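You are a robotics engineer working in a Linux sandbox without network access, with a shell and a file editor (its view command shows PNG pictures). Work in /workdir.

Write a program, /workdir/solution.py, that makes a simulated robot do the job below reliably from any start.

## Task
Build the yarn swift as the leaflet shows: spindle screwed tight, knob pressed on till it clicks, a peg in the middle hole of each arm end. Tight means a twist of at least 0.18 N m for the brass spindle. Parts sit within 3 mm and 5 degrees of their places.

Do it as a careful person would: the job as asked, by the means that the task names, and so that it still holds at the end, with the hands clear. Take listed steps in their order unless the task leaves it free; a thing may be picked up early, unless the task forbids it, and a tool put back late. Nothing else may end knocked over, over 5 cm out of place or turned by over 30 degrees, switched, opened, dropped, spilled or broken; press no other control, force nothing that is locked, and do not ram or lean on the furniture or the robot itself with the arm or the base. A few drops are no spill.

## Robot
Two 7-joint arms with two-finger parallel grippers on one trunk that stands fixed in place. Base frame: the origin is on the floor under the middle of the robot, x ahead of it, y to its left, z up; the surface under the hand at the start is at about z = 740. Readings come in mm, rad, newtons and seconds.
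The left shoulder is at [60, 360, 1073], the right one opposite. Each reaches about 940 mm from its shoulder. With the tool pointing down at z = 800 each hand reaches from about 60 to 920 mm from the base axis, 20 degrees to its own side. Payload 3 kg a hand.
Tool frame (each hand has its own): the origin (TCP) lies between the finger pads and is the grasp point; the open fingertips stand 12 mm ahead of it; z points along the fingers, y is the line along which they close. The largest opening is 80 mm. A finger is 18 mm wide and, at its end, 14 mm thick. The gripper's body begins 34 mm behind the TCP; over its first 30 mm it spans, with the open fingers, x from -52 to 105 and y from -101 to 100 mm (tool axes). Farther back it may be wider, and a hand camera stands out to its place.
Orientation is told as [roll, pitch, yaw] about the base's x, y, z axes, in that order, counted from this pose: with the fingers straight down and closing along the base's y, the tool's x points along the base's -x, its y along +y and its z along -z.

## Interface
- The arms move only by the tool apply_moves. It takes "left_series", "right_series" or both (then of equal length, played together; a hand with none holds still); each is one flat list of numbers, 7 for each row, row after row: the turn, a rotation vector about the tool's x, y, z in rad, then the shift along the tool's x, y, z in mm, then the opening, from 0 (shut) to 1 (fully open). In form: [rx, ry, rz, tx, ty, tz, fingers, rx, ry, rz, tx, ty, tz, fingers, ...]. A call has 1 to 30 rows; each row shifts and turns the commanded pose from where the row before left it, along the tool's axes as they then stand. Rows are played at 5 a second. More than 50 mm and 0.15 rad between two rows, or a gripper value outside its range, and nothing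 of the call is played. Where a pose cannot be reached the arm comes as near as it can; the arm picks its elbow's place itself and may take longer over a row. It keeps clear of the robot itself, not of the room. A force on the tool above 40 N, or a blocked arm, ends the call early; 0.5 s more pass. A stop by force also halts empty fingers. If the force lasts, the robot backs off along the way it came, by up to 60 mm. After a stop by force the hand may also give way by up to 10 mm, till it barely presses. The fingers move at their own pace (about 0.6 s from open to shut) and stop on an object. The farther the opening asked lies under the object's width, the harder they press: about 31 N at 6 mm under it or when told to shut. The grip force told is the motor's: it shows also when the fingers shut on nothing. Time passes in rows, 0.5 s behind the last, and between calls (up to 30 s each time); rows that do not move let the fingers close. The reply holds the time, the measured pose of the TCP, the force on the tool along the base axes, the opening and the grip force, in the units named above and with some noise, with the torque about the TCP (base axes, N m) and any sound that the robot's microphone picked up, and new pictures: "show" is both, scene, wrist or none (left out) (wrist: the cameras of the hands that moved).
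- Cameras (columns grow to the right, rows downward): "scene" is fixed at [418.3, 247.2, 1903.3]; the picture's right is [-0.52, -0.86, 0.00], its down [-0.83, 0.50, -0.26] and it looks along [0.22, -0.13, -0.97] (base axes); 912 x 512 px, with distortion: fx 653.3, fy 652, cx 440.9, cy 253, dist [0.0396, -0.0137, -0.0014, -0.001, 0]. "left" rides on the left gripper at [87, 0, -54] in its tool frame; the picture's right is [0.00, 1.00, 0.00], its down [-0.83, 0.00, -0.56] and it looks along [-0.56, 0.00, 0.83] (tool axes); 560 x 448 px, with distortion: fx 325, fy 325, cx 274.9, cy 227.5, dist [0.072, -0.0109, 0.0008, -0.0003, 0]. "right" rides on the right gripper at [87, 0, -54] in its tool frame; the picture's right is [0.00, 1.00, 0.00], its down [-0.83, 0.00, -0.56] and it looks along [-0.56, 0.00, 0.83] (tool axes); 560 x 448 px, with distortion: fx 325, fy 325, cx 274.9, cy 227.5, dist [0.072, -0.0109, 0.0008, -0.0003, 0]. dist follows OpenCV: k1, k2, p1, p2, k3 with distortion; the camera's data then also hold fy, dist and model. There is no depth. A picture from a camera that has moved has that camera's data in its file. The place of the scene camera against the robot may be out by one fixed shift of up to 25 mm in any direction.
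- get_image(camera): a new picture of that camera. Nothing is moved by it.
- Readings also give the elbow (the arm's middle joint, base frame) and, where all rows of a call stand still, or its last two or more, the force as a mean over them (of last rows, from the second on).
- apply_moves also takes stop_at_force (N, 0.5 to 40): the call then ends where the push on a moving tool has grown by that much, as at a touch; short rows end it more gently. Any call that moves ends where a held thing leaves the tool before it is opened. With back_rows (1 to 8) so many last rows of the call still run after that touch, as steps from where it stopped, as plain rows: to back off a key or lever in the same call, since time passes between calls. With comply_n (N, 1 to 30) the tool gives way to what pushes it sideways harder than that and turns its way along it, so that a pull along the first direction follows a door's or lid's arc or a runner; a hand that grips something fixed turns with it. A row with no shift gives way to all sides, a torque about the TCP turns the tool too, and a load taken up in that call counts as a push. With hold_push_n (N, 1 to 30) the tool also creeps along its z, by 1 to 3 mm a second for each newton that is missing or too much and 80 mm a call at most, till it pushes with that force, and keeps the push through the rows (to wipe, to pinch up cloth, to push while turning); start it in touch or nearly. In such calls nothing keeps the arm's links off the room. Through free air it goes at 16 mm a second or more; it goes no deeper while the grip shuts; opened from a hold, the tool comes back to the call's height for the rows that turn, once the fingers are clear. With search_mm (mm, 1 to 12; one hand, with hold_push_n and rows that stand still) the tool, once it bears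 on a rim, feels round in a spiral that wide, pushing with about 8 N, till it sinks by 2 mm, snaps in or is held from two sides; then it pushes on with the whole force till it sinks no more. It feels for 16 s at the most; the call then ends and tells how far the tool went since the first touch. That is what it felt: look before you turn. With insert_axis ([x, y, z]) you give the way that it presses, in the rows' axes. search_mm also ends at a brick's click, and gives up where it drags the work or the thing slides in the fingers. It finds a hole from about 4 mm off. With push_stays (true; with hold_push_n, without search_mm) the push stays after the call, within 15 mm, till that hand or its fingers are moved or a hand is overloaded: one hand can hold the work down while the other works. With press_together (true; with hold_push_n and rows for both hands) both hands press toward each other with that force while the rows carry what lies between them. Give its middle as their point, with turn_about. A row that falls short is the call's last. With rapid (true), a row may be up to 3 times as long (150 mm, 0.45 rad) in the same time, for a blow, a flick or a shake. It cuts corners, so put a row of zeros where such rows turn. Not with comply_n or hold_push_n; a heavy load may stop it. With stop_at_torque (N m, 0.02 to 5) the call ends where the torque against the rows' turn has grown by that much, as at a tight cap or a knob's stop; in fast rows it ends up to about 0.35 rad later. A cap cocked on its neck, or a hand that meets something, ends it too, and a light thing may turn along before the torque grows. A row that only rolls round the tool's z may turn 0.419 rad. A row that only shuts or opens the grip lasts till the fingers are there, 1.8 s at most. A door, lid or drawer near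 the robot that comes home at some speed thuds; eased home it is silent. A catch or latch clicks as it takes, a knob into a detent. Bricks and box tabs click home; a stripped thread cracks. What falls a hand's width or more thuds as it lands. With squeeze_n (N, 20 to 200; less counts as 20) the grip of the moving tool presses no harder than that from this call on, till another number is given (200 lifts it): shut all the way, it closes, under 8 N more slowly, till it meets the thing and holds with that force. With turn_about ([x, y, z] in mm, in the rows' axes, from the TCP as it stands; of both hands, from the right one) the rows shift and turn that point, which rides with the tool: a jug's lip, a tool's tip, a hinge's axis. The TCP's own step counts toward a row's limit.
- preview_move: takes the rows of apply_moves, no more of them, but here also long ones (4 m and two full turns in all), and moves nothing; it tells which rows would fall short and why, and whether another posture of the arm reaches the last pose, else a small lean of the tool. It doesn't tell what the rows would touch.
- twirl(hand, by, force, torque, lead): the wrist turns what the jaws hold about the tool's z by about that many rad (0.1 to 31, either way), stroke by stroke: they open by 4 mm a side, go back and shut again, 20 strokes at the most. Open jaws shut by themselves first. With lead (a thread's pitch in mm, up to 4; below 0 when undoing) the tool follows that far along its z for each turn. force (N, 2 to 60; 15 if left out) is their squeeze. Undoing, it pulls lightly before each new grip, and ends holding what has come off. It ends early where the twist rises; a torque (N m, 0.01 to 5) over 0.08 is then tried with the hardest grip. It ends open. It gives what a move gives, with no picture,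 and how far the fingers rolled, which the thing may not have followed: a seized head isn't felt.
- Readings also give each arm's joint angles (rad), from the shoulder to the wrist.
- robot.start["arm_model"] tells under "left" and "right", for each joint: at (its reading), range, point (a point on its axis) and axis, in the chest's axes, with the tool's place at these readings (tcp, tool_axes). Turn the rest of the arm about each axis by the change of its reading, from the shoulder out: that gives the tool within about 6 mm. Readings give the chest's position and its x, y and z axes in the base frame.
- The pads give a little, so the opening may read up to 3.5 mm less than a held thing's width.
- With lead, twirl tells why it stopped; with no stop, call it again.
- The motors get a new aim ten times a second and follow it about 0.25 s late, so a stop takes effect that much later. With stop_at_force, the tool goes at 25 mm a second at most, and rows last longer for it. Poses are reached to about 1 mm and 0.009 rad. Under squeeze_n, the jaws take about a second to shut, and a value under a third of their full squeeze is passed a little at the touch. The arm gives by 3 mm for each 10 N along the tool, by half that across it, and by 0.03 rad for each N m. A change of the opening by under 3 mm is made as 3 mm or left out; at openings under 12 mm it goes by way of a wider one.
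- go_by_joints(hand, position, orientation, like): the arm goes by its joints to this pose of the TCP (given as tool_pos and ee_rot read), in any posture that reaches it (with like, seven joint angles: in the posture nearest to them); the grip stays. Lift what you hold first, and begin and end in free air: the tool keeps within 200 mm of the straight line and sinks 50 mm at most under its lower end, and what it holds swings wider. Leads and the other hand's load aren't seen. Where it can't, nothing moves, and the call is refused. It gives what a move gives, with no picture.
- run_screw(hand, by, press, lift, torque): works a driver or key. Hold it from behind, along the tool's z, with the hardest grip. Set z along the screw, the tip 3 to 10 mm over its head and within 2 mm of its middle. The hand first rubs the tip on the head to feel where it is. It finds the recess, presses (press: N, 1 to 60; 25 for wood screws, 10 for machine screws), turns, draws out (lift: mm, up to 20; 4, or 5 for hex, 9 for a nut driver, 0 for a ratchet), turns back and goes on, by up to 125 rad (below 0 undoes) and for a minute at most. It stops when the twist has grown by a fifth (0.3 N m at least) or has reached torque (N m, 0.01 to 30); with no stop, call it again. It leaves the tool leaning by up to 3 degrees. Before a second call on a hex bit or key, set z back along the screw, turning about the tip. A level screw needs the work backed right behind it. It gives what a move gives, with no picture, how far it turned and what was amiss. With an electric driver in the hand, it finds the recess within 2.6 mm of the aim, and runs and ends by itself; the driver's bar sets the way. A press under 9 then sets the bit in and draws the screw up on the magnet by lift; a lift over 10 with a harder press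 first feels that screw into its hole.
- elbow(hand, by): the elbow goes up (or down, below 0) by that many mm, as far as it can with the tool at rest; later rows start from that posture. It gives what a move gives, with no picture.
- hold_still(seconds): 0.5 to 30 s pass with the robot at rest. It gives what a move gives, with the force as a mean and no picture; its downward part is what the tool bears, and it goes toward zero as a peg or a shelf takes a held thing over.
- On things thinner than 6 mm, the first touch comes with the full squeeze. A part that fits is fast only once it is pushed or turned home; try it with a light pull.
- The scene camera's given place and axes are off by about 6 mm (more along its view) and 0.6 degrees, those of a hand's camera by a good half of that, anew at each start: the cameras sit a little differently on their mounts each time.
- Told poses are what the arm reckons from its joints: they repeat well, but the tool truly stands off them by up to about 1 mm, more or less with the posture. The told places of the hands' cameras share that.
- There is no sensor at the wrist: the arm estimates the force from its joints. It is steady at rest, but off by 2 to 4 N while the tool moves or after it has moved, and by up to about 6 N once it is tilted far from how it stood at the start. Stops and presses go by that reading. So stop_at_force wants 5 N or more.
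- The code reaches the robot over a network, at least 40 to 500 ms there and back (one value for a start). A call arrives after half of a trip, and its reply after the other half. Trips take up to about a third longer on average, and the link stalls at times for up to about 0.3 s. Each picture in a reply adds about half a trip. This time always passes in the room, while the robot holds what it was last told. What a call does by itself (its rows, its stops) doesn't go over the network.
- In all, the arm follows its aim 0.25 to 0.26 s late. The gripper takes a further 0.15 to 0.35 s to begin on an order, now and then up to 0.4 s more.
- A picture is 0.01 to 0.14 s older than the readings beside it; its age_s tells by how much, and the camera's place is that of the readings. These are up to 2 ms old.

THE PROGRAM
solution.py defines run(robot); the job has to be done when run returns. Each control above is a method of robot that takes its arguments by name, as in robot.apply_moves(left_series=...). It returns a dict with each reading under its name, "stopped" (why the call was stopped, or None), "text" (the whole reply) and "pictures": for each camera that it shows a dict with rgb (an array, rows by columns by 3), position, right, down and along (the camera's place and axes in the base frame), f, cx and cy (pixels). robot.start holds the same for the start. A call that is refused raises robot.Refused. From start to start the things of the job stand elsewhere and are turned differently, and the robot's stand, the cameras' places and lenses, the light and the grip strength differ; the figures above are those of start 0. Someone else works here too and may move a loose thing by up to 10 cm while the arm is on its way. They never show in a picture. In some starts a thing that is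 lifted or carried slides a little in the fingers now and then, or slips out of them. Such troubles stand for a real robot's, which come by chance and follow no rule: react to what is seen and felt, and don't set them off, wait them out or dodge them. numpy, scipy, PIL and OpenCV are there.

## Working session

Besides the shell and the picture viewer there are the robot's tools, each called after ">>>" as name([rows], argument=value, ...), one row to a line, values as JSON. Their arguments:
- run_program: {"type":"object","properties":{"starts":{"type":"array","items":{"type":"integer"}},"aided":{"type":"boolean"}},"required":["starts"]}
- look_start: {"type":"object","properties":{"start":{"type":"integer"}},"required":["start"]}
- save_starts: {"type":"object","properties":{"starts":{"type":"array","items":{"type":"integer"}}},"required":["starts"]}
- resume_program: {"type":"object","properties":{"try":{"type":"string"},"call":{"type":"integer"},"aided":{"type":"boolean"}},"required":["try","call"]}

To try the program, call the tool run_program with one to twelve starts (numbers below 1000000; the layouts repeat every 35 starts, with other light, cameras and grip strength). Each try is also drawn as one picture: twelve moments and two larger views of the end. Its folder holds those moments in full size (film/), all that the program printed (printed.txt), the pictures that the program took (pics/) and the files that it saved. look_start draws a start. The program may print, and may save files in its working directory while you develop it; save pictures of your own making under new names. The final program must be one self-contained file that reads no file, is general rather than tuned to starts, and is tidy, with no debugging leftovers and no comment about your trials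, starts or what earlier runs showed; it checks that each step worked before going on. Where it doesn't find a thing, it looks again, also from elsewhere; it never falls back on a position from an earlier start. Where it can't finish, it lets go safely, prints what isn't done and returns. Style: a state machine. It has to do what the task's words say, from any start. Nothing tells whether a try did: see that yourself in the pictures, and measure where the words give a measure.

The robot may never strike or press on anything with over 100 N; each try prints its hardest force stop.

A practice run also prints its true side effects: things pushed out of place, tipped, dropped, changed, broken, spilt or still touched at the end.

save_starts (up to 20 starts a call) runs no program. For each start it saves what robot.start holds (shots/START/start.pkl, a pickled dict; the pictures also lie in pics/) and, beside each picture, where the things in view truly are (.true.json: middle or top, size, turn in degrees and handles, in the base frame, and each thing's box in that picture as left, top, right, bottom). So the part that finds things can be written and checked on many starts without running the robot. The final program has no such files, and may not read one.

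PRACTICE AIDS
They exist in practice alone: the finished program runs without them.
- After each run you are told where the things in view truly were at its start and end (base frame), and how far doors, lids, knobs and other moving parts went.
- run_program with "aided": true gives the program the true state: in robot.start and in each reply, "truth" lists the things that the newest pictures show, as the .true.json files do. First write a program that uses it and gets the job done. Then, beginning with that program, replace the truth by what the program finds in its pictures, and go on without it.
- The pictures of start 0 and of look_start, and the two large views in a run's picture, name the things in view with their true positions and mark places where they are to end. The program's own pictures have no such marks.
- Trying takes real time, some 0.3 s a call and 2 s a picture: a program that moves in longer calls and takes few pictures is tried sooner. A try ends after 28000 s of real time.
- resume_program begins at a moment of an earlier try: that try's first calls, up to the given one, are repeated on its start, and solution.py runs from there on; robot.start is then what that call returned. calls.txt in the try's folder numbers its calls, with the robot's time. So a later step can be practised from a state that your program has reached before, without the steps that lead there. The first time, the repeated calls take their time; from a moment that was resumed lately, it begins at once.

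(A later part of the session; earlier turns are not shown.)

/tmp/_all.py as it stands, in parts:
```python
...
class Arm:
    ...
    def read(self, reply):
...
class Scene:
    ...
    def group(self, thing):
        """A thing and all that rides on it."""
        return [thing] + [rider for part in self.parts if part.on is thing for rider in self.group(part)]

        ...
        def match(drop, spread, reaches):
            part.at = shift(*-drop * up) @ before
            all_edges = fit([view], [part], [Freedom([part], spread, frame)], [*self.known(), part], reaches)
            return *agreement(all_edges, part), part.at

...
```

```bash
cd /workdir; cat src/70_job.py
```

```text
# ---------------------------------------------------------------- the job

class State(Enum):
    SURVEY = auto()
    CHOOSE = auto()
    PICK = auto()
    DRAG = auto()
    PASS = auto()
    PLACE = auto()
    SCREW = auto()
    PRESS = auto()
    INSPECT = auto()
    RECOVER = auto()
    SEARCH = auto()
    FINISH = auto()
    DONE = auto()


# How far above its seat a part is still clear of what takes it.
ENTRY = {UPPER_FOOT: 20, SPINDLE: 10, LOWER_ARM: 31, UPPER_ARM: 31, KNOB: 10, PEG: 16}
FREE_TURN, MOST_TURN = 22.0, 45.0  # the spindle surely runs free up to the first, and is home before the second
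MOST_STROKES = 40
LEAD = 1.25 / (2 * PI)
HOLD_DOWN = 16.0  # keeps the feet from turning along with the spindle
TIGHT_TWIST = 0.24
PATIENCE = 45  # states that one step may go through


def rise(twists, count):
    """By how much the last twists lie, on average, above that of the free-running spindle."""
    return sum(twists[-count:]) / count - np.clip(np.median([0, *twists[:-4]]), -0.05, 0.1)


class Job(Worker):
    """The leaflet's steps as a state machine; each state's method returns the next state."""

    def __init__(self, robot):
        super().__init__(robot)
        self.mishaps = Trouble, robot.Refused, ValueError  # the last: a fit that had nothing to go by
        self.site = self.part = None
        self.twisted = self.tight = self.clicked = self.inspected = False
        self.effort, self.misses, self.free_turn = Counter(), 0, 0.0

    def run(self):
        state = State.SURVEY
        while state is not State.DONE:
            step = len(self.scene.swift())
            self.effort[step] += 1
            if self.effort[step] > PATIENCE:
                state = State.FINISH
            try:
                state = getattr(self, "on_" + state.name.lower())()
            except self.mishaps as trouble:
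                print(f"{state.name.lower()}: {trouble}")
                self.effort[step] += PATIENCE // 2 * isinstance(trouble, Lost)
                state = State.RECOVER

    def holder(self):
        return next((arm for arm in self.arms if arm.load), None)

    def on_survey(self):
        scene, spindle = self.scene, self.scene.spindle
        views = [arm.first_view for arm in self.arms] + self.scan()
        for arm in self.arms:
            arm.camera.learn_tint(views)
        scene.survey(views)
        if any(thing.at is None for thing in (scene.block, *scene.bars)):
            for spot in scene.table.spots():
                views += self.study(spot, 130, 1, views)
            scene.survey(views)
        if scene.block.at is None:
            raise Lost("the peg block is not to be seen")
        point = carry(scene.block.at, (130, 0, 15)) if spindle.at is None else carry(spindle.at, (0, 0, 16))
        scene.find(spindle, views + self.study(point, 45, 2), as_laid_out=True)
        return State.CHOOSE

    def on_choose(self):
        scene, swift = self.scene, self.scene.swift()
        self.part = scene.lower_foot
        if self.part.at is None:
            return State.SEARCH
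        if len(swift) == 1 and not scene.rests_on(scene.upper_foot, self.part):
            self.site = choose_site(self.arms, self.part, scene.known(self.part), scene.table, self.site)
            if apart(self.site, self.part.at)[0] > 1:
                return State.PICK
        if scene.spindle in swift and not self.tight:
            return State.SCREW
        if scene.knob in swift and not self.clicked:
            return State.PRESS
        self.part = next((part for part in scene.parts if part not in swift), None)
        return State.INSPECT if not self.part else State.SEARCH if self.part.at is None else State.PICK

    def plan_carry(self, held=None):
        """The part's next carry, and whether that ends in its seat; None where there is no way."""
        scene, part = self.scene, self.part
        if part is not scene.lower_foot and not scene.seats(part):
            return None
        goal, site = (self.site, self.site) if part is scene.lower_foot else (scene.seats(part)[0][0], scene.lower_foot.at)
        reserved = [Thing("site", LOWER_ARM, site @ about("z", angle)) for angle in (0, PI / 2)]
        reserved = Obstacles(scene.known(part) + reserved, scene.table)
        regrip = bool(held) and self.misses > (part is not scene.spindle)
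        plan = plan_carry(self.arms, part, goal, self.obstacles(part), reserved, held, regrip)
        return plan and (*plan, plan[2] is goal and part is not scene.lower_foot)

    def on_pick(self):
        plan = self.plan_carry()
        if not plan:
            return State.DRAG
        if not self.pick(self.part, plan[0]):
            return State.CHOOSE
        self.misses = 0
        if self.part is self.scene.spindle:
            self.free_turn, self.twisted, self.tight = FREE_TURN, False, False
        return State.PLACE

    def on_drag(self):
        """Slides a part that no grasp serves a little way over the table."""
        scene, part = self.scene, self.part
        if part.on:
            raise Trouble(f"no hand can bring the {part.name} to its place")
        arm, tool, step = plan_drag(self.arms, part, self.obstacles(part))
        self.travel(arm, raised(tool))
        planned = part.at
        if (not scene.track(part, [self.look(arm)]) and part.doubt()) or apart(planned, part.at)[0] > 4:
            raise Trouble(f"the {part.name} is not where it was")
        arm.set_opening(0)
        arm.feel(shift(z=-4) @ tool, 6)
        arm.push_along(step, 7)
        arm.ease_off()
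        arm.withdraw(0)
        scene.put(part, shift(*step) @ part.at)
        return State.SEARCH

    def on_pass(self):
        """Gives an overturned bar a quarter turn by passing it to the other hand."""
        part, giver = self.part, self.holder()
        taker = next(arm for arm in self.arms if arm is not giver)
        tool, hold = plan_meeting(giver, taker, self.scene.known(), self.scene.table)
        spin = inverse(tool @ giver.in_hand) @ hold.at
        self.travel(giver, tool)
        self.look(giver)
        tool = part.at @ spin @ hold.grasp.tool
        taker.follow(self.route(taker, raised(tool, 110)))
        taker.move(raised(tool))
        taker.reach_for(part, tool, hold.grasp.width + 2 * hold.gap)
        taker.grip(part, hold.grasp.width)
        giver.load, part.at = None, part.at @ spin
        taker.take(part, hold)
        giver.withdraw(8)
        self.park(giver)
        self.look(taker)
        return State.PLACE

    def on_place(self):
        scene, part, arm = self.scene, self.part, self.holder()
        if arm.hold.grasp.quarters:
            return State.PASS
        plan = self.plan_carry(arm.hold)
        if not plan:
            self.put_aside(arm)
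            arm.withdraw(5)
            part.lose()
            raise Trouble(f"the {part.name} cannot be brought to its place as it is held")
        _, hold, end, seated = plan
        spun, taker = hold.at, None
        if seated:
            spin = inverse(end) @ spun
            self.misses += 1
            self.insert(arm, spin)
            seat, taker = scene.seats(part)[0]
            spun = seat @ spin
        else:
            self.travel(arm, shift(z=30) @ spun @ inverse(arm.in_hand))
            self.look(arm)
            if self.lower(arm, spun @ inverse(arm.in_hand), np.inf) > 14:
                raise Trouble(f"the {part.name} met something on the table")
        arm.withdraw(hold.gap)
        part.at, part.on = spun, taker
        view = self.look(arm)
        if not scene.track(part, [view]) or (taker in scene.bars and scene.check(taker, [view]) is False):
            part.lose()
            raise Trouble(f"the {part.name} is not seen where it was put")
        return State.CHOOSE

    def insert(self, arm, spin):
        """Lowers the held part into its seat; the knob is pressed on as well."""
        part = arm.load
        tool = self.line_up(arm, spin, ENTRY[part.shape] + 4)
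        play = {KNOB: 6, SPINDLE: 6.5, PEG: 8}.get(part.shape, 4)
        clicks = arm.clicks
        if self.lower(arm, tool, play, 1.5 if part.shape is PEG else 4) > play:
            arm.feel(shift(z=ENTRY[part.shape]) @ arm.tool, 15)
            raise Trouble(f"the {part.name} did not go in")
        if part.shape is KNOB:
            arm.press(26, 10)
            arm.ease_off()
            self.clicked = arm.clicks > clicks

    def on_screw(self):
        """Turns the spindle by its upper flange, in long strokes at first."""
        scene, spindle, foot = self.scene, self.scene.spindle, self.scene.upper_foot
        self.part = spindle

        def flange():
            return np.r_[foot.at[:2, 3], np.clip(spindle.at[2, 3] - scene.table.z, 20, 25.5) + scene.table.z + 33]

        arm, start, swing = self.widest_swing(flange(), 32, self.obstacles(spindle))
        start = shift(*-flange()) @ start
        self.travel(arm, raised(shift(*flange()) @ start))
        views = [self.look(arm)]
        if not scene.track(foot, views) and foot.doubt():
            raise Trouble("the feet are not where they were")
        upright = spindle.at
        scene.find(spindle, views)
        if spindle.on is not foot:
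            spindle.at, spindle.on = upright, foot
            if spindle.doubt():
                spindle.lose()
                raise Trouble("the spindle does not stand upright in the feet")
        arm.reach_for(spindle, shift(*flange()) @ start, 44)
        twists, turned = [], 0.0
        for _ in range(MOST_STROKES):
            arm.grip(spindle, 31.4)
            angle = min(swing, self.free_turn)
            if angle > 0.4:
                arm.roll(angle, 0.4, LEAD)
            else:
                angle = self.tighten(arm, min(swing, 2.4), twists)
            turned, self.free_turn = turned + angle, self.free_turn - angle
            spindle.at = shift(*flange() - (33 + LEAD * angle) * UP)
            if rise(twists, 4) > TIGHT_TWIST or turned > MOST_TURN:
                break
            arm.set_opening(44)
            arm.roll(-angle, 0.4)
            arm.move(shift(*flange()) @ start)
        arm.withdraw(6)
        if rise(twists, 4) <= TIGHT_TWIST:
            spindle.lose()
            raise Trouble("the spindle does not draw tight")
        spindle.at, yaw = foot.at @ shift(z=20), yaw_of(foot.at)
        seen = scene.track(foot, [self.look(arm)], turns=-0.15 * np.arange(1, 7))
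        # Only a tight spindle drags the held-down feet round; without that sign the twist has to be felt twice.
        self.tight, self.twisted = self.twisted or not seen or wrap(yaw - yaw_of(foot.at)) > 0.07, True
        if not seen:
            raise Trouble("the feet have moved")
        return State.CHOOSE

    def tighten(self, arm, swing, twists):
        """Turns in small steps, holding the work down, until the twist stays high; returns the angle."""
        angle = 0.0
        while angle < swing - 0.29 and rise(twists, 4) <= TIGHT_TWIST and arm.width > 29:
            step = 0.1 if max(rise(twists, 1), rise(twists[:-1], 1)) > 0.16 else 0.3
            arm.roll(step, 0.1, hold_push_n=HOLD_DOWN)
            angle += step
            twists.append(arm.moment[2])
        arm.ease_off()
        return angle

    def on_press(self):
        """Presses the knob home with the shut fingertips."""
        scene, knob = self.scene, self.scene.knob
        self.part, obstacles = knob, self.obstacles(knob)
        tips = [tool_at(carry(knob.at, (0, 0, 28.5 + 12)), yaw) for yaw in np.arange(12) * PI / 6]
        ways = [(Posture(arm, tool).strain()[0], arm, tool) for arm in self.arms for tool in tips
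                if Posture(arm, [tool, raised(tool)]).possible().all() and obstacles.room(arm, tool, 0)[0]]
        if not ways:
            raise Trouble("no hand can press the knob")
        _, arm, tool = min(ways, key=lambda way: way[0])
        tool = inverse(knob.at) @ tool
        self.travel(arm, raised(knob.at @ tool))
        if not scene.track(scene.upper_arm, [self.look(arm)]) and scene.upper_arm.doubt():
            raise Trouble("the swift is not where it was")
        tool, clicks = knob.at @ tool, arm.clicks
        arm.set_opening(0)
        arm.feel(shift(z=-3) @ tool, 8)
        arm.press(30, 10)
        self.clicked = arm.clicks > clicks or arm.tool[2, 3] < tool[2, 3] + 1
        arm.ease_off()
        arm.withdraw(0)
        if not self.clicked:
            raise Trouble("the knob does not click")
        return State.CHOOSE

    def on_inspect(self):
        """Looks at the finished swift from several sides."""
        scene = self.scene
        self.part = scene.lower_foot
        missing = scene.refresh(self.study(carry(scene.lower_foot.at, (0, 0, 70)), 150, 3))
        if missing:
            raise Trouble(f"the {missing[0].name} is not in its place")
        self.inspected = len(scene.swift()) == len(scene.parts)
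        return State.FINISH if self.inspected else State.CHOOSE

    def on_recover(self):
        """Frees the hands from what they were at; a blocked one feels its way to its own side."""
        for arm in self.arms:
            blocked, arm.blocked = arm.blocked, False
            arm.ease_off()
            if not arm.load and arm.opening < FULL_OPENING:
                arm.withdraw(5)
            elif arm.load or blocked:
                arm.feel(shift(z=30) @ arm.tool, 20)
            if blocked:
                goal = self.scene.table.parking(arm.side)
                arm.feel(shift(*100 * unit(goal[:3, 3] - arm.tool[:3, 3])) @ arm.tool, 12)
                self.park(arm)
        return State.SEARCH if self.part else State.SURVEY

    def on_search(self):
        """Looks again around the thing last worked on, then farther and farther from it."""
        scene, holder = self.scene, self.holder()
        wanted = scene.lower_foot if holder else self.part
        views, rounds = [self.look(arm) for arm in self.arms if not self.parked(arm)], Counter()
        while wanted:
            start = wanted.last_seen if wanted.at is None else wanted.at[:3, 3]
            spots = [start, start, *sorted(scene.table.spots(), key=lambda spot: np.linalg.norm(spot - start))]
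            if rounds[wanted] == len(spots):
                raise Lost(f"the {wanted.name} is not to be seen")
            views += self.study(np.r_[spots[rounds[wanted]][:2], scene.table.z + 20], 130, 2, views)
            rounds[wanted] += 1
            wanted = next((thing for thing in scene.refresh(views) if rounds[thing] < 2 or thing in (scene.lower_foot, self.part)), None)
        return State.PLACE if holder else State.CHOOSE

    def on_finish(self):
        """Lets go safely, clears the hands and tells what is not done."""
        scene = self.scene
        for arm in self.arms:
            with contextlib.suppress(*self.mishaps):
                if arm.load:
                    self.put_aside(arm)
            with contextlib.suppress(*self.mishaps):
                if arm.opening < FULL_OPENING:
                    arm.withdraw(5)
                self.park(arm)
        undone = [f"{part.name} not fitted" for part in scene.parts if part not in scene.swift()]
        undone += ["spindle not tight"] * (not self.tight) + ["knob not clicked"] * (not self.clicked)
        undone += ["last check not passed"] * (not self.inspected)
        print("Not done: " + "; ".join(undone) if undone else "The yarn swift is built.")
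        return State.DONE

    def put_aside(self, arm):
        """Lays the held part on a bare spot of the table, or failing that lowers it where it is."""
        part, obstacles = arm.load, self.obstacles()
        lying = (hold.at for stage in stages([arm], part.shape, obstacles)
                 for hold in holds([(arm, arm.hold.grasp)], part.shape, stage, obstacles).values())
        as_held = (shift(*(spot - part.at[:3, 3]) * (1, 1, 0)) @ part.at for spot in open_spots([arm], obstacles, 160, 1))
        with contextlib.suppress(Trouble):
            self.travel(arm, shift(z=30) @ next(itertools.chain(lying, as_held), part.at) @ inverse(arm.in_hand))
        arm.feel(shift(z=self.scene.table.z - lowest(arm.hand_at(arm.tool))) @ arm.tool, 8)


def run(robot):
    Job(robot).run()
```

```bash
cd /workdir/dev; ./ctx 042_start252 'did not go in' 1 32 3 190; echo -----; ./ctx 042_start252 'did not go in' 2 14 3 190; echo ----; ./ctx 042_start252 'not seen where' 1 22 12 190
```

```text
 LOWER lower foot in 1 [ 0.5 -0.6 -0.2]
#44 mv1 l t103 [614.1 112.7 753.5] F [0.3 0.4 0.1] w 59.8 q [ 0.49 0.7 -0.06]
#45 mv7 l {sf15} t104 [613.2 113.2 783.6] F [ 0.3 0.2 -2.4] w 59.8 q [ 0.49 0.63 -0.07]
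#46 mv2 l t106 [614.1 112.8 823.5] F [ 0.4 -1.1 -1.3] w 79.8 q [ 0.5 0.55 -0.08]
 track lower foot True 0.97/148 sup 0.98 vague 0.08 d [ 0.04 -0.86 0. ] [0. 0. 0.25]
== on_choose lower foot
== on_pick upper foot
 plan upper foot l(34,14|w40 l0 g10 c0) > l(34,14|w40 l0 g6 c1)
#48 mv13 l t109 [614.7 241. 823.3] F [ 0.4 -0.3 -0.4] w 79.8 q [0.2 0.46 0.01]
 track upper foot True 0.95/100 sup 0.97 vague 0.11 d [0.02 0.04 0. ] [0. 0. 0.]
#50 mv4 l t111 [614.7 241. 823.2] F [ 0.4 -0.6 -0.6] w 59.8 q [0.2 0.46 0.01]
#51 mv14 l {sf10} t114 [615.4 241.2 753.5] F [ 0.5 -0.5 0.3] w 59.8 q [0.2 0.63 0.01]
#52 mv1 l t116 [615.4 241.2 753.6] F [ 0.1 -0.3 0.6] w 39.9 q [0.2 0.63 0.01]
#53 mv6 l {sf25} t118 [614.9 241.6 778.7] F [ 1.8 -0.1 -2.4] w 39.9 q [0.2 0.56 0.01]
#54 mv2 l t119 [614.9 241.5 813.5] F [ 1.6 0.3 -0.5] w 39.9 q [0.2 0.48 0.01]
 load upper foot 0.22 d(tool) [0. 0. 0.] [-0. 0. 0.]
== on_place upper foot
 plan upper foot l(34,14|w40 l0 g10 c0) > l(34,14|w40 l0 g6 c1)
#56 mv7 l t121 [642.5 92.6 788. ] F [ 0.2 0.1 -2.2] w 39.9 q [0.3 0.7 0.14]
 load upper foot 0.28 d(tool) [0. 0. 0.] [-0. 0. -0.]
 track lower foot True 0.94/74 sup 0.97 vague 0.07 d [ 0.02 -0.14 0. ] [ 0. 0. -0.02]
#58 mv2 l t122 [613.6 65.6 787.6] F [ 0.7 -1.1 -0.6] w 39.9 q [0.34 0.67 0.15]
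#59 mv3 l {sf12} t124 [615. 64.5 777.5] F [ 0.3 0.1 -1.2] w 39.9 q [0.35 0.7 0.14]
 load upper foot 0.3 d(tool) [0. 0. 0.] [ 0. 0. -0.]
#61 mv2 l t125 [614.2 65.5 777.6] F [ 0.5 -0.2 -2.1] w 39.9 q [0.35 0.7 0.14]
#62 mv2 l t126 [613.6 64.4 778.3] F [ 0.9 0.3 -2.7] w 39.9 q [0.35 0.7 0.14]
#63 mv2 l t127 [614.1 65.3 776.6] F [-0.1 -0.7 -2.4] w 39.9 q [0.35 0.7 0.14]
#64 mv14 l {sf8} t130 [614.8 65. 763.4] F [ 1.9 -0.4 -0.6] w 39.9 q [0.35 0.73 0.14] stopped in row 10: FORCE
#65 mv3 l {hp10, 'search_mm': 3} t147 [615.4 67.2 763.1] F [-4.3 -1.8 5.7] w 39.9 q [0.35 0.73 0.14] the left tool went since the first touch: [0.4, 2.5, -0.3]
#66 mv7 l {sf9} t148 [615.9 67.6 762.6] F [-0.5 0.5 0.2] w 39.9 q [0.35 0.73 0.14] stopped in row 4: FORCE
 LOWER upper foot in 3 [-0.8 3.2 9.2]
#67 mv5 l {sf15} t150 [616.5 68.7 782.9] F [ 0.3 -1.1 -1.7] w 39.9 q [0.34 0.68 0.14]
!! the upper foot did not go in
== on_recover upper foot
#68 mv7 l {sf20} t152 [616. 67.9 812.5] F [-0.6 0.6 -2. ] w 39.9 q [0.33 0.62 0.16]
== on_search upper foot
-----
== on_place upper foot
 plan upper foot l(34,14|w40 l0 g10 c0) > l(34,14|w40 l0 g6 c1)
#74 mv11 l t163 [645.9 95.5 787.7] F [-0.2 0.4 -2. ] w 39.9 q [0.28 0.71 0.15]
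 load upper foot 0.15 d(tool) [0. 0. 0.] [-0. -0. -0.]
 track lower foot True 0.75/76 sup 0.72 vague 0.07 d [-0.11 0.26 0. ] [ 0. 0. -0.05]
#76 mv2 l t164 [616.5 68.2 787.3] F [-0.2 0.2 -1.6] w 39.9 q [0.33 0.68 0.15]
#77 mv2 l {sf12} t165 [617.4 68.3 778.1] F [ 0.8 -1.5 -0.7] w 39.9 q [0.33 0.7 0.15]
 load upper foot 0.22 d(tool) [0. 0. 0.] [ 0. 0. -0.]
#79 mv2 l t166 [617.1 68.2 777.4] F [ 1.1 -1.7 -0.8] w 39.9 q [0.33 0.7 0.15]
#80 mv14 l {sf8} t169 [617.4 68.3 762.5] F [-0.2 -1.2 0. ] w 39.9 q [0.34 0.73 0.14] stopped in row 11: FORCE
#81 mv3 l {hp10, 'search_mm': 3} t186 [618.3 71.9 762.1] F [-2.6 0. 6.7] w 39.9 q [0.33 0.73 0.14] the left tool went since the first touch: [1.0, 3.7, -0.4]
#82 mv7 l {sf9} t187 [618.2 71.9 762.1] F [-1.2 0.1 0.9] w 39.9 q [0.33 0.73 0.14] stopped in row 3: FORCE
 LOWER upper foot in 3 [-1.8 3.6 8.6]
#83 mv5 l {sf15} t189 [618.8 72.3 781.2] F [ 0.3 0.6 -3.1] w 39.9 q [0.32 0.69 0.16]
!! the upper foot did not go in
== on_recover upper foot
#84 mv7 l {sf20} t191 [618.8 72.4 811.3] F [ 0.4 0.6 -1.9] w 39.9 q [0.31 0.63 0.17]
== on_search upper foot
----
!! the upper foot did not go in
== on_recover upper foot
#84 mv7 l {sf20} t191 [618.8 72.4 811.3] F [ 0.4 0.6 -1.9] w 39.9 q [0.31 0.63 0.17]
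== on_search upper foot
 load upper foot 0.13 d(tool) [0. 0. 0.] [ 0. 0. -0.]
#86 mv17 l t196 [623. -4.8 958.5] F [ 1.2 -1. 0. ] w 39.9 q [0.41 0.44 0.27]
 load upper foot 0.15 d(tool) [0. 0. 0.] [ 0. -0. 0.]
#88 mv10 l t199 [493.6 71. 956.1] F [ 0.6 0.6 -0.5] w 39.9 q [0.47 0.26 0.25]
 load upper foot 0.14 d(tool) [0. 0. 0.] [-0. -0. -0.]
 track block True 0.94/113 sup 0.94 vague 0.22 d [-0.16 0.32 0. ] [0. 0. 0.03]
 track peg True 0.87/117 sup 0.88 vague 0.25 d [ 0.02 -0.03 -0.03] [-0.01 -0.02 -0.03]
 track lower foot True 0.66/210 sup 0.62 vague 0.11 d [-2.38 8.72 0. ] [ 0. 0. -0.36]
== on_place upper foot
 plan upper foot l(34,14|w40 l0 g10 c0) ~ l(34,14|w40 l0 g10 c0)
#90 mv18 l t205 [716.7 588.2 783.4] F [ 1.5 -0.8 -1. ] w 39.9 q [-0.27 0.84 -0.07]
 load upper foot 0.16 d(tool) [0. 0. 0.] [-0. -0. 0.]
#92 mv17 l {sf8} t209 [718.7 588.2 753.3] F [0.6 0. 0.6] w 39.9 q [-0.28 0.91 -0.07] stopped in row 17: FORCE
 LOWER upper foot in 1 [ 0.7 0.3 -0.6]
#93 mv1 l t210 [718.3 588.1 752.7] F [0.2 0.4 0.2] w 59.8 q [-0.27 0.91 -0.07]
#94 mv7 l {sf15} t212 [719.3 588.5 783.4] F [ 0.5 -0.3 -3.1] w 59.8 q [-0.27 0.85 -0.07]
#95 mv2 l t214 [718.3 588.2 823.4] F [ 0.3 -1.1 0. ] w 79.8 q [-0.27 0.77 -0.08]
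 track upper foot False 0.01/100 sup 0.01 vague 0.11 d [0. 0. 0.] [0. 0. 0.]
!! the upper foot is not seen where it was put
== on_recover upper foot
== on_search upper foot
#98 mv22 l t220 [673. 569.2 957.6] F [-0.3 0.8 -0.4] w 79.8 q [-0.3 0.32 -0. ]
#100 mv24 l t226 [618.2 549.8 942.5] F [ 0.4 0.3 -0.5] w 79.8 q [-0.19 0.28 -0.14]
 track lower arm True 0.94/77 sup 0.97 vague 0.27 d [ 0.14 -0.41 0. ] [ 0. 0. -0.06]
 track upper arm True 0.94/634 sup 0.93 vague 0.06 d [-0.08 -0.37 0. ] [ 0. 0. -0.1]
 find upper foot [744. 589. 739. 0. 0. -0.] None 0.97/483
== on_choose upper foot
== on_pick upper foot
 plan upper foot l(34,14|w40 l0 g10 c0) > l(34,14|w40 l0 g6 c1)
#102 mv8 l t231 [777.5 588.8 823.5] F [ 0.8 0.4 -1.4] w 79.8 q [-0.29 0.96 -0.03]
 track upper foot True 0.95/100 sup 0.97 vague 0.11 d [-0.22 -0.11 0. ] [0. 0. 0.02]
```

```bash
cd /workdir/dev; ./ctx 042_start256 'not seen where' 1 30 30 190; ls ../runs/042_start252 | head -5; cat harness.py | head -120
```

```text
 load upper foot 0.9 d(tool) [ 0.33 0.02 -0.32] [0.01 0.03 0.09]
#63 mv15 l {sf8} t163 [643.7 51.2 755.3] F [-0.4 -1.2 0. ] w 40.0 q [0.36 0.82 0.13] stopped in row 15: FORCE
 LOWER upper foot in 1 [-0.7 0.5 0.2]
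#64 mv1 l t164 [643.7 51.2 755.2] F [-0.6 -1.1 0.1] w 51.8 q [0.36 0.82 0.13]
#65 mv7 l {sf15} t167 [643.6 51.1 785.2] F [-1. 0.3 0.2] w 51.8 q [0.36 0.75 0.14]
#66 mv3 l t169 [643.5 50.6 825.2] F [-2.2 0.8 0.6] w 79.9 q [0.35 0.67 0.15]
 track upper foot True 0.94/82 sup 0.97 vague 0.11 d [-0.11 0.7 0. ] [ 0. 0. -0.07]
 track lower foot True 0.94/84 sup 0.9 vague 0.17 d [-0.05 -0.05 0. ] [0. 0. 0.]
== on_choose upper foot
== on_pick spindle
 plan spindle r(7,-14|w8 l20 g14 c13) ~ r(7,-14|w8 l20 g10 c5)
#68 mv14 l t174 [449.1 432.1 955.4] F [-2. -0.4 0.9] w 79.9 q [-0.08 -0.27 -0.11]
#69 mv30 r t181 [ 886.2 -152.9 832.8] F [ 0.4 -2.4 0.2] w 79.9 q [0.12 1.22 0.28]
 track spindle True 0.76/135 sup 0.58 vague 0.08 d [-0.37 0.03 0. ] [-0.32 -0. -0. ]
#71 mv4 r t184 [ 887.1 -153.1 832.3] F [ 0.4 -2.5 1.5] w 34.6 q [0.12 1.23 0.27]
#72 mv14 r {sf10} t188 [ 886.9 -153. 762. ] F [-0.2 -1.3 1.3] w 34.6 q [0.16 1.44 0.26]
#73 mv1 r t189 [ 887.1 -153.2 762.4] F [ 0.5 -0.5 1. ] w 6.8 q [0.16 1.44 0.26]
#74 mv6 r {sf25} t192 [ 887.2 -153.7 787.3] F [ 1.3 -1. -3. ] w 6.8 q [0.14 1.35 0.26]
#75 mv2 r t193 [ 885.9 -152.3 822.4] F [ 1.5 -0.8 -2.4] w 6.8 q [0.13 1.24 0.27]
 load spindle 0.24 d(tool) [0. 0. 0.] [ 0. -0. -0.]
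== on_place spindle
 plan spindle r(7,-14|w8 l20 g14 c13) ~ r(7,-14|w8 l20 g10 c5)
#77 mv17 r t199 [ 732.8 -318.4 793.3] F [-0.3 0.1 -0.9] w 6.8 q [ 0.21 0.8 -0.1 ]
 load spindle 0.17 d(tool) [0. 0. 0.] [ 0. -0. -0.]
#79 mv18 r {sf8} t205 [ 731.1 -317.3 762.6] F [0.2 0.4 1.3] w 6.8 q [ 0.21 0.86 -0.1 ] stopped in row 18: FORCE
 LOWER spindle in 1 [ 0.2 0.7 -0.9]
#80 mv1 r t206 [ 730.6 -318.2 762.8] F [-0.3 1.2 0.6] w 26.6 q [ 0.21 0.86 -0.1 ]
#81 mv6 r {sf15} t209 [ 731. -317.6 792.5] F [ 0. 0.6 -2.2] w 26.6 q [ 0.21 0.79 -0.09]
#82 mv3 r t210 [ 731.6 -317.4 832.1] F [-0.7 -0.4 -0.7] w 79.9 q [ 0.2 0.72 -0.09]
 track spindle False 0.19/130 sup 0.18 vague 0.08 d [0. 0. 0.] [0. 0. 0.]
!! the spindle is not seen where it was put
== on_recover spindle
== on_search spindle
#85 mv26 r t219 [ 743.7 -350.2 958.7] F [0.2 0.8 1.5] w 79.9 q [ 0.04 0.74 -0.2 ]
#87 mv12 r t223 [ 655.3 -332.1 944.8] F [ 0.7 -0.2 1.6] w 79.9 q [ 0.25 0.3 -0.21]
 track block True 0.98/306 sup 0.98 vague 0.16 d [-0.16 0.18 0. ] [0. 0. 0.07]
 track peg True 0.85/183 sup 0.79 vague 0.11 d [ 0. -0.03 -0.04] [-0.08 0. 0. ]
 track peg True 0.92/230 sup 0.92 vague 0.1 d [ 0.06 0.02 -0.04] [-0. -0.05 0. ]
 track knob True 0.95/151 sup 0.96 vague 0.2 d [-0.06 0.29 0. ] [0. 0. 0.01]
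 pin 0.75
 pin 0.01
 find spindle [ 729. -339. 756. 69. 69. -69.] None 0.77/390
== on_choose spindle
== on_pick spindle
 plan spindle r(3,49|w8 l15 g10 c2) > r(3,49|w8 l75 g10 c5)
#89 mv16 r t229 [ 730.3 -388.4 828.6] F [-0.1 -0.3 2.4] w 79.9 q [-0.19 0.7 0.12]
 track spindle True 0.75/109 sup 0.67 vague 0.12 d [-0.1 0.04 0. ] [0.05 0. 0. ]
#91 mv4 r t232 [ 729. -387.8 828.7] F [ 0.5 -0.6 0.6] w 28.1 q [-0.19 0.7 0.12]
#92 mv14 r {sf10} t236 [ 729.1 -387.9 759.3] F [ 1.2 -0.9 1.8] w 28.1 q [-0.2 0.84 0.13]
#93 mv1 r t238 [ 729.3 -387.7 758.8] F [ 0.5 -1.3 2.1] w 7.6 q [-0.19 0.85 0.13]
#94 mv6 r {sf25} t240 [ 729.7 -388.1 783.5] F [-0.1 0. -1.7] w 7.6 q [-0.2 0.79 0.13]
#95 mv2 r t242 [ 729. -387. 819.1] F [-0.2 -0.4 -0.2] w 7.6 q [-0.2 0.72 0.13]
 load spindle 0.73 d(tool) [ 0.38 -0.28 1.11] [0.01 1.53 0.01]
== on_place spindle
 plan spindle r(3,49|w8 l15 g10 c2) > r(3,49|w8 l75 g10 c5)
#97 mv30 r t250 [642.9 52.3 837.2] F [-0.6 0.4 -0.1] w 7.6 q [0.24 1.36 0.23]
 load spindle 0.48 d(tool) [-0. 0.55 0.96] [-0.01 1.05 -0.03]
 track upper foot True 0.91/52 sup 0.95 vague 0.3 d [ 0.03 -1.14 0. ] [0. 0. 0.06]
#99 mv2 r t252 [622.9 71.4 837. ] F [-0.9 0.5 0.3] w 7.6 q [0.27 1.25 0.23]
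#100 mv2 r {sf12} t254 [622.3 71.5 829.4] F [-0.3 1.5 0.9] w 7.6 q [0.27 1.27 0.23]
 load spindle 0.53 d(tool) [-0.59 -0.14 0.46] [-0. 0.42 -0.02]
calls.txt
cases.pkl
f101.jpg
f138.jpg
f162.jpg


# ======== dev harness
import os, pickle, time
_LOG=open('log.txt','w')
def L(*a):
    s=' '.join(str(np.round(x,2)) if isinstance(x,(float,np.ndarray,np.floating)) else str(x) for x in a)
    _LOG.write(s+'\n'); _LOG.flush()
def P(*a):
    L(*a); print(*[np.round(x,2) if isinstance(x,(float,np.ndarray,np.floating)) else x for x in a])
np.set_printoptions(suppress=True,linewidth=200)
class Cap(BaseException): pass
CAP=800
class Spy:
    def __init__(s,r): s.t0=time.time(); s.r=r; s.start=r.start; s.Refused=r.Refused; s.n=0; s.pics=0; s.f=open('replies.pkl','wb'); s.save(r.start)
    def save(s,rep):
        d=dict(rep); d['pictures']={k:{a:b for a,b in p.items() if a!='rgb'} for k,p in (rep.get('pictures') or {}).items()}; pickle.dump(d,s.f); s.f.flush()
    def __getattr__(s,k):
        f=getattr(s.r,k)
        def g(**kw):
            s.n+=1
            if s.n>CAP or time.time()-s.t0>1900: P('HARNESS CAP',s.n); raise Cap()
            try: rep=f(**kw)
            except s.Refused as e: s.save({'refused':str(e)}); L('#%d'%s.n,k,'REFUSED',str(e)[:200]); raise
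            s.save(rep)
            h='left' if ('left_series' in kw or kw.get('hand')=='left' or kw.get('camera')=='left') else 'right'
            o={a:b for a,b in kw.items() if not a.endswith('series') and a not in('hand','camera')}
            if k=='get_image': s.pics+=1; L('#%d'%s.n,'pic',s.pics,h)
            else:
                ser=kw.get(h+'_series',[])
                L('#%d'%s.n,k if k!='apply_moves' else 'mv%d'%(len(ser)//7),h[0],o or '','t%.0f'%rep['clock'],np.array(rep[h+'_tool_pos']),'F',np.array(rep[h+'_contact_force']),'M',np.array(rep[h+'_moment']),'w',rep[h+'_gripper_width'],'q',np.array(rep[h+'_joint angles'])[:3],(rep['stopped'] or '').replace('the force on the tool changed by as much as was asked','FORCE')[:260],
                  ' | '.join(l for l in rep['text'].split('\n') if l and not l.startswith(('stops so far','left_','right_','chest','clock','left joints','right joints','stopped'))))
            return rep
        return g
def six(T): return np.r_[T[:3,3],np.degrees(turn_of(T))]
def overlay(view,things,scene,name):
    im=cv2.resize(view.rgb.astype(np.uint8)[:,:,::-1],None,fx=2,fy=2,interpolation=cv2.INTER_CUBIC)
    for t in things:
        if t.at is None: continue
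        e=Edges(view,t,scene,2)
        for p,ok,f in zip(view.pixels(carry(t.at,e.local)),e.agreeing(),e.found):
            cv2.circle(im,tuple(int(round(x)) for x in ((p+.5)*2-.5)*16),20,(0,255,0) if ok else (0,0,255) if f else (255,0,255),-1,cv2.LINE_AA,4)
    cv2.imwrite(name+'.jpg',im[::-1,::-1])
SPY=None
_track=Scene.track
def track(s,thing,views,*a,**k):
    b=thing.at.copy(); r=_track(s,thing,views,*a,**k)
    E=[Edges(v,thing,s.known(),2,True) for v in views]
    L('   track',thing.name,r,'%.2f/%d'%agreement(E,thing),'sup',support(E),'vague',vagueness(E,thing.at[:3,3]),'d',(thing.at[:3,3]-b[:3,3]),np.degrees(turn_of(inverse(b)@thing.at)))
    overlay(views[-1],s.known(),s.known(),'o%03d'%SPY.n); return r
Scene.track=track
_tl=Scene.track_load
def tl(s,arm,view,*a,**k):
    b=arm.tool@arm.in_hand; r=_tl(s,arm,view,*a,**k); d=arm.load.at
    L('   load',arm.load.name,r,'d(tool)',arm.tool[:3,:3].T@(d[:3,3]-b[:3,3]),np.degrees(arm.tool[:3,:3].T@turn_of(d@inverse(b))))
    overlay(view,s.known()+[arm.load],s.known()+[arm.load],'l%03d'%SPY.n); return r
Scene.track_load=tl
_fo=Arm.follow
def fo(s,tools):
    _fo(s,tools); L('   err',s.tool[:3,3]-tools[-1][:3,3],np.degrees(turn_of(s.tool@inverse(tools[-1]))))
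Arm.follow=fo
def desc(h):
    g=h.grasp.tool; return '%s(%.0f,%.0f|w%.0f l%.0f g%.0f c%.0f)'%(h.arm.name[0],g[0,3],g[2,3],h.grasp.width,np.degrees(math.acos(-h.tool[2,2]-1e-9)),h.gap,h.cost)
def dump(scene,name='scene'):
    pickle.dump(dict(things=[(t.name,t.at) for t in scene.known()],table=(scene.table.z,scene.table.inset,scene.table.left,scene.table.right)),open(name+'.pkl','wb'))

_run=run
def run(robot):
    global SPY
    SPY=Spy(robot)
    try: _run(SPY)
    except Cap: pass
    L('REAL',time.time()-SPY.t0)
def _hook(name):
    f=getattr(Job,name)
    def g(s):
        global JOB; JOB=s
        L('==',name,s.part.name if s.part else '')
        try: r=f(s)
        except Trouble as e: L('!!',e); raise
        if name=='on_survey': dump(s.scene); L('table',s.scene.table.z)
        return r
    setattr(Job,name,g)
_pc=Job.plan_carry
def pc(s,held=None):
    p=_pc(s,held)
    if not p: L("   plan None"); return p
    L('   plan',s.part.name,desc(p[0]),'>' if p[3] else '~',desc(p[1]) if p[1] else None); return p
Job.plan_carry=pc
_lo=Worker.lower
def lo(s,arm,tool,*a):
    n=SPY.n; r=_lo(s,arm,tool,*a); L('   LOWER',arm.load.name,'in',SPY.n-n,six(inverse(tool@arm.in_hand)@arm.load.at)[:3].round(1)); return r
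Worker.lower=lo
def hooks():
    for n in dir(Job):
        if n.startswith('on_'): _hook(n)

_fi=Scene.find
def fi(s,part,views,*a,**k):
    _fi(s,part,views,*a,**k)
    if part.at is None: L('   find',part.name,None)
    else:
        V=best_views(views,part,s.known(part),3); L('   find',part.name,six(part.at).round(),part.on and part.on.name,'%.2f/%d'%agreement([Edges(v,part,s.known(),2) for v in V],part))
        if not k and V: overlay(V[0],s.known(),s.known(),'f%03d'%SPY.n)
Scene.find=fi
_pcn=pin_contrast
def pin_contrast(*a):
    r=_pcn(*a); L('   pin',r); return r
_ti=Job.tighten
def ti(s,arm,swing,twists):
    n=len(twists); r=_ti(s,arm,swing,twists); L('   TWIST',s.free_turn-r,np.array(twists[n:]),s.tight); return r
Job.tighten=ti
hooks()
```

```bash
cd /workdir/runs/042_start252; ls l*.jpg | head -20; python3 -c "
import cv2,numpy as np
a=[cv2.resize(cv2.imread(f),None,fx=.5,fy=.5,interpolation=cv2.INTER_AREA) for f in ('o049.jpg','l055.jpg','../042_start256/o070.jpg','../042_start256/l076.jpg')]
cv2.imwrite('/tmp/a.png',np.vstack([np.hstack(a[:2]),np.hstack(a[2:])]))"
```

```text
l040.jpg
l042.jpg
l055.jpg
l057.jpg
l060.jpg
l069.jpg
l071.jpg
l073.jpg
l075.jpg
l078.jpg
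l085.jpg
l087.jpg
l089.jpg
l091.jpg
l109.jpg
l111.jpg
l114.jpg
l146.jpg
l148.jpg
l151.jpg
```

View /tmp/a.png

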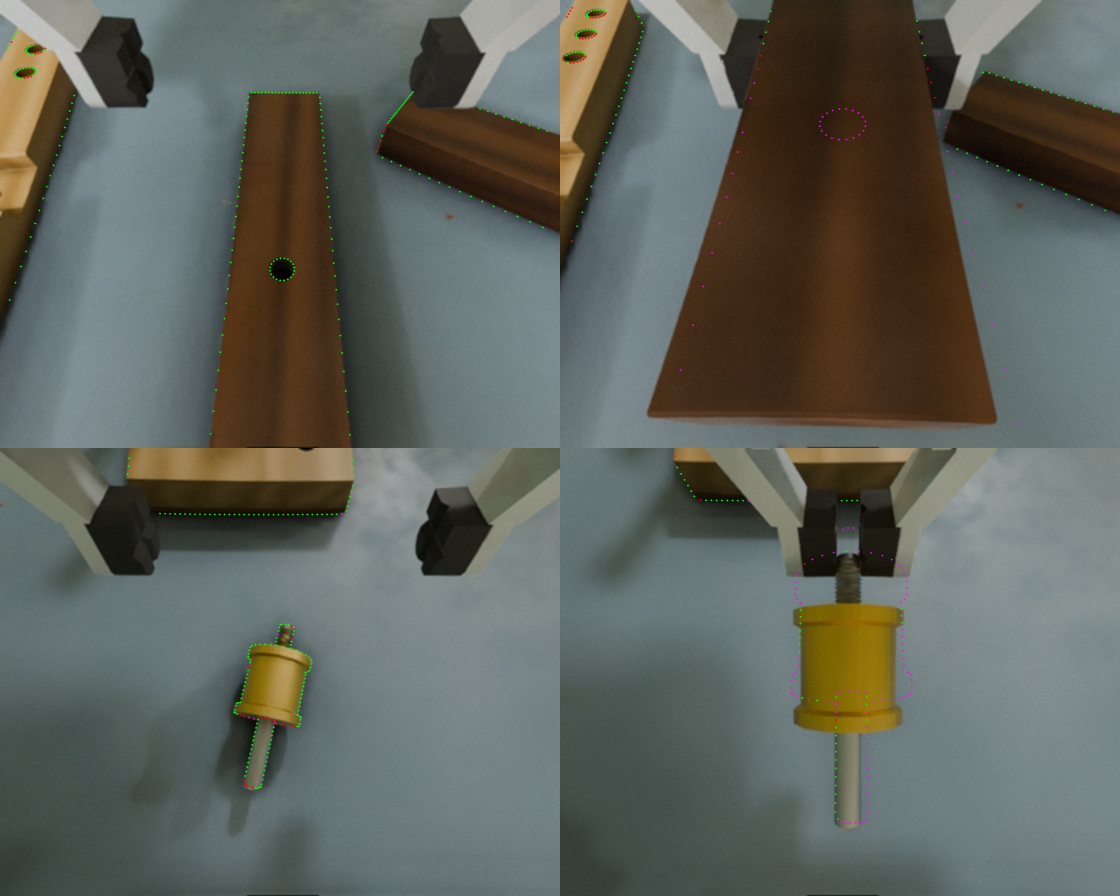

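```bash
cd /workdir/runs; python3 - <<'E'
import glob,re,collections
D=collections.defaultdict(list)
for f in sorted(glob.glob('0[34]*/log.txt')):
    if int(f[:3])<36: continue
    L=open(f).read().split('\n'); st=None
    for i,l in enumerate(L):
        if l.startswith('=='): st=l.split()[1]
        m=re.match(r'\s+load (.*?) ([\d.]+) d\(tool',l)
        if m and st=='on_pick':
            nxt=next((x for x in L[i+1:] if x.startswith('!!') or x.startswith('== on_choose')),'')
            D[m.group(1)].append((float(m.group(2)),f[:-8],nxt[:40]))
for k,v in D.items():
    v.sort(); print(k,len(v)); 
    for x in v[:7]: print('   ',x)
E
grep -n "def doubt" -A8 ../src/*.py
```

```text
spindle 133
    (0.24, '042_start256', '!! the spindle is not seen where it was ')
    (0.32, '041_start240', '!! the spindle did not go in')
    (0.38, '040_start177', '== on_choose spindle')
    (0.41, '037_start159', '== on_choose spindle')
    (0.42, '037_start146', '== on_choose spindle')
    (0.48, '039_start190', '!! the upper foot is not where it was')
    (0.49, '037_start142', '== on_choose spindle')
lower arm 77
    (0.75, '042_start249', '== on_choose lower arm')
    (0.79, '041_start240', '!! the lower arm slipped out of the fing')
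    (0.81, '042_start240', '== on_choose lower arm')
    (0.82, '038_start144', '== on_choose lower arm')
    (0.83, '037_start142', '== on_choose lower arm')
    (0.83, '037_start169', '== on_choose lower arm')
    (0.83, '039_start192', '== on_choose lower arm')
lower foot 74
    (0.73, '037_start169', '== on_choose lower foot')
    (0.82, '038_start172', '!! the lower foot slipped out of the fin')
    (0.82, '039_start175', '== on_choose lower foot')
    (0.82, '041_start242', '== on_choose lower foot')
    (0.83, '039_start148', '== on_choose lower foot')
    (0.84, '041_start245', '== on_choose lower foot')
    (0.85, '038_start145', '== on_choose lower foot')
upper foot 74
    (0.22, '042_start252', '!! the upper foot did not go in')
    (0.79, '037_start169', '== on_choose upper foot')
    (0.79, '041_start245', '== on_choose upper foot')
    (0.82, '041_start241', '== on_choose upper foot')
    (0.82, '041_start242', '== on_choose upper foot')
    (0.85, '040_start206', '== on_choose upper foot')
    (0.86, '039_start175', '== on_choose upper foot')
upper arm 75
    (0.78, '037_start142', '== on_choose upper arm')
    (0.8, '037_start146', '== on_choose upper arm')
    (0.82, '040_start208', '== on_choose upper arm')
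    (0.82, '042_start252', '== on_choose upper arm')
    (0.83, '040_start177', '!! the upper arm slipped out of the fing')
    (0.84, '038_start162', '== on_choose upper arm')
    (0.84, '038_start170', '== on_choose upper arm')
knob 73
    (0.38, '038_start145', '== on_choose knob')
    (0.39, '042_start248', '== on_choose knob')
    (0.4, '040_start225', '== on_choose knob')
    (0.41, '038_start172', '== on_choose knob')
    (0.42, '037_start142', '== on_choose knob')
    (0.44, '038_start144', '== on_choose knob')
    (0.44, '038_start150', '== on_choose knob')
peg 259
    (0.55, '042_start240', '== on_choose peg')
    (0.59, '037_start169', '== on_choose peg')
    (0.59, '038_start145', '== on_choose peg')
    (0.6, '039_start200', '== on_choose peg')
    (0.62, '042_start253', '== on_choose peg')
    (0.66, '037_start142', '== on_choose peg')
    (0.68, '037_start156', '== on_choose peg')
../src/20_vision.py:11:    def doubt(self):
../src/20_vision.py-12-        """Whether a view that fails to show it counts: not where a search has cleared that doubt before."""
../src/20_vision.py-13-        before, self.doubted = self.doubted, self.at
../src/20_vision.py-14-        return before is None or apart(before, self.at)[0] > 2.5
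../src/20_vision.py-15-
../src/20_vision.py-16-    def lose(self):
../src/20_vision.py-17-        if self.at is not None:
../src/20_vision.py-18-            self.last_seen = self.at[:3, 3]
../src/20_vision.py-19-        self.at, self.on, self.held = None, None, False
```

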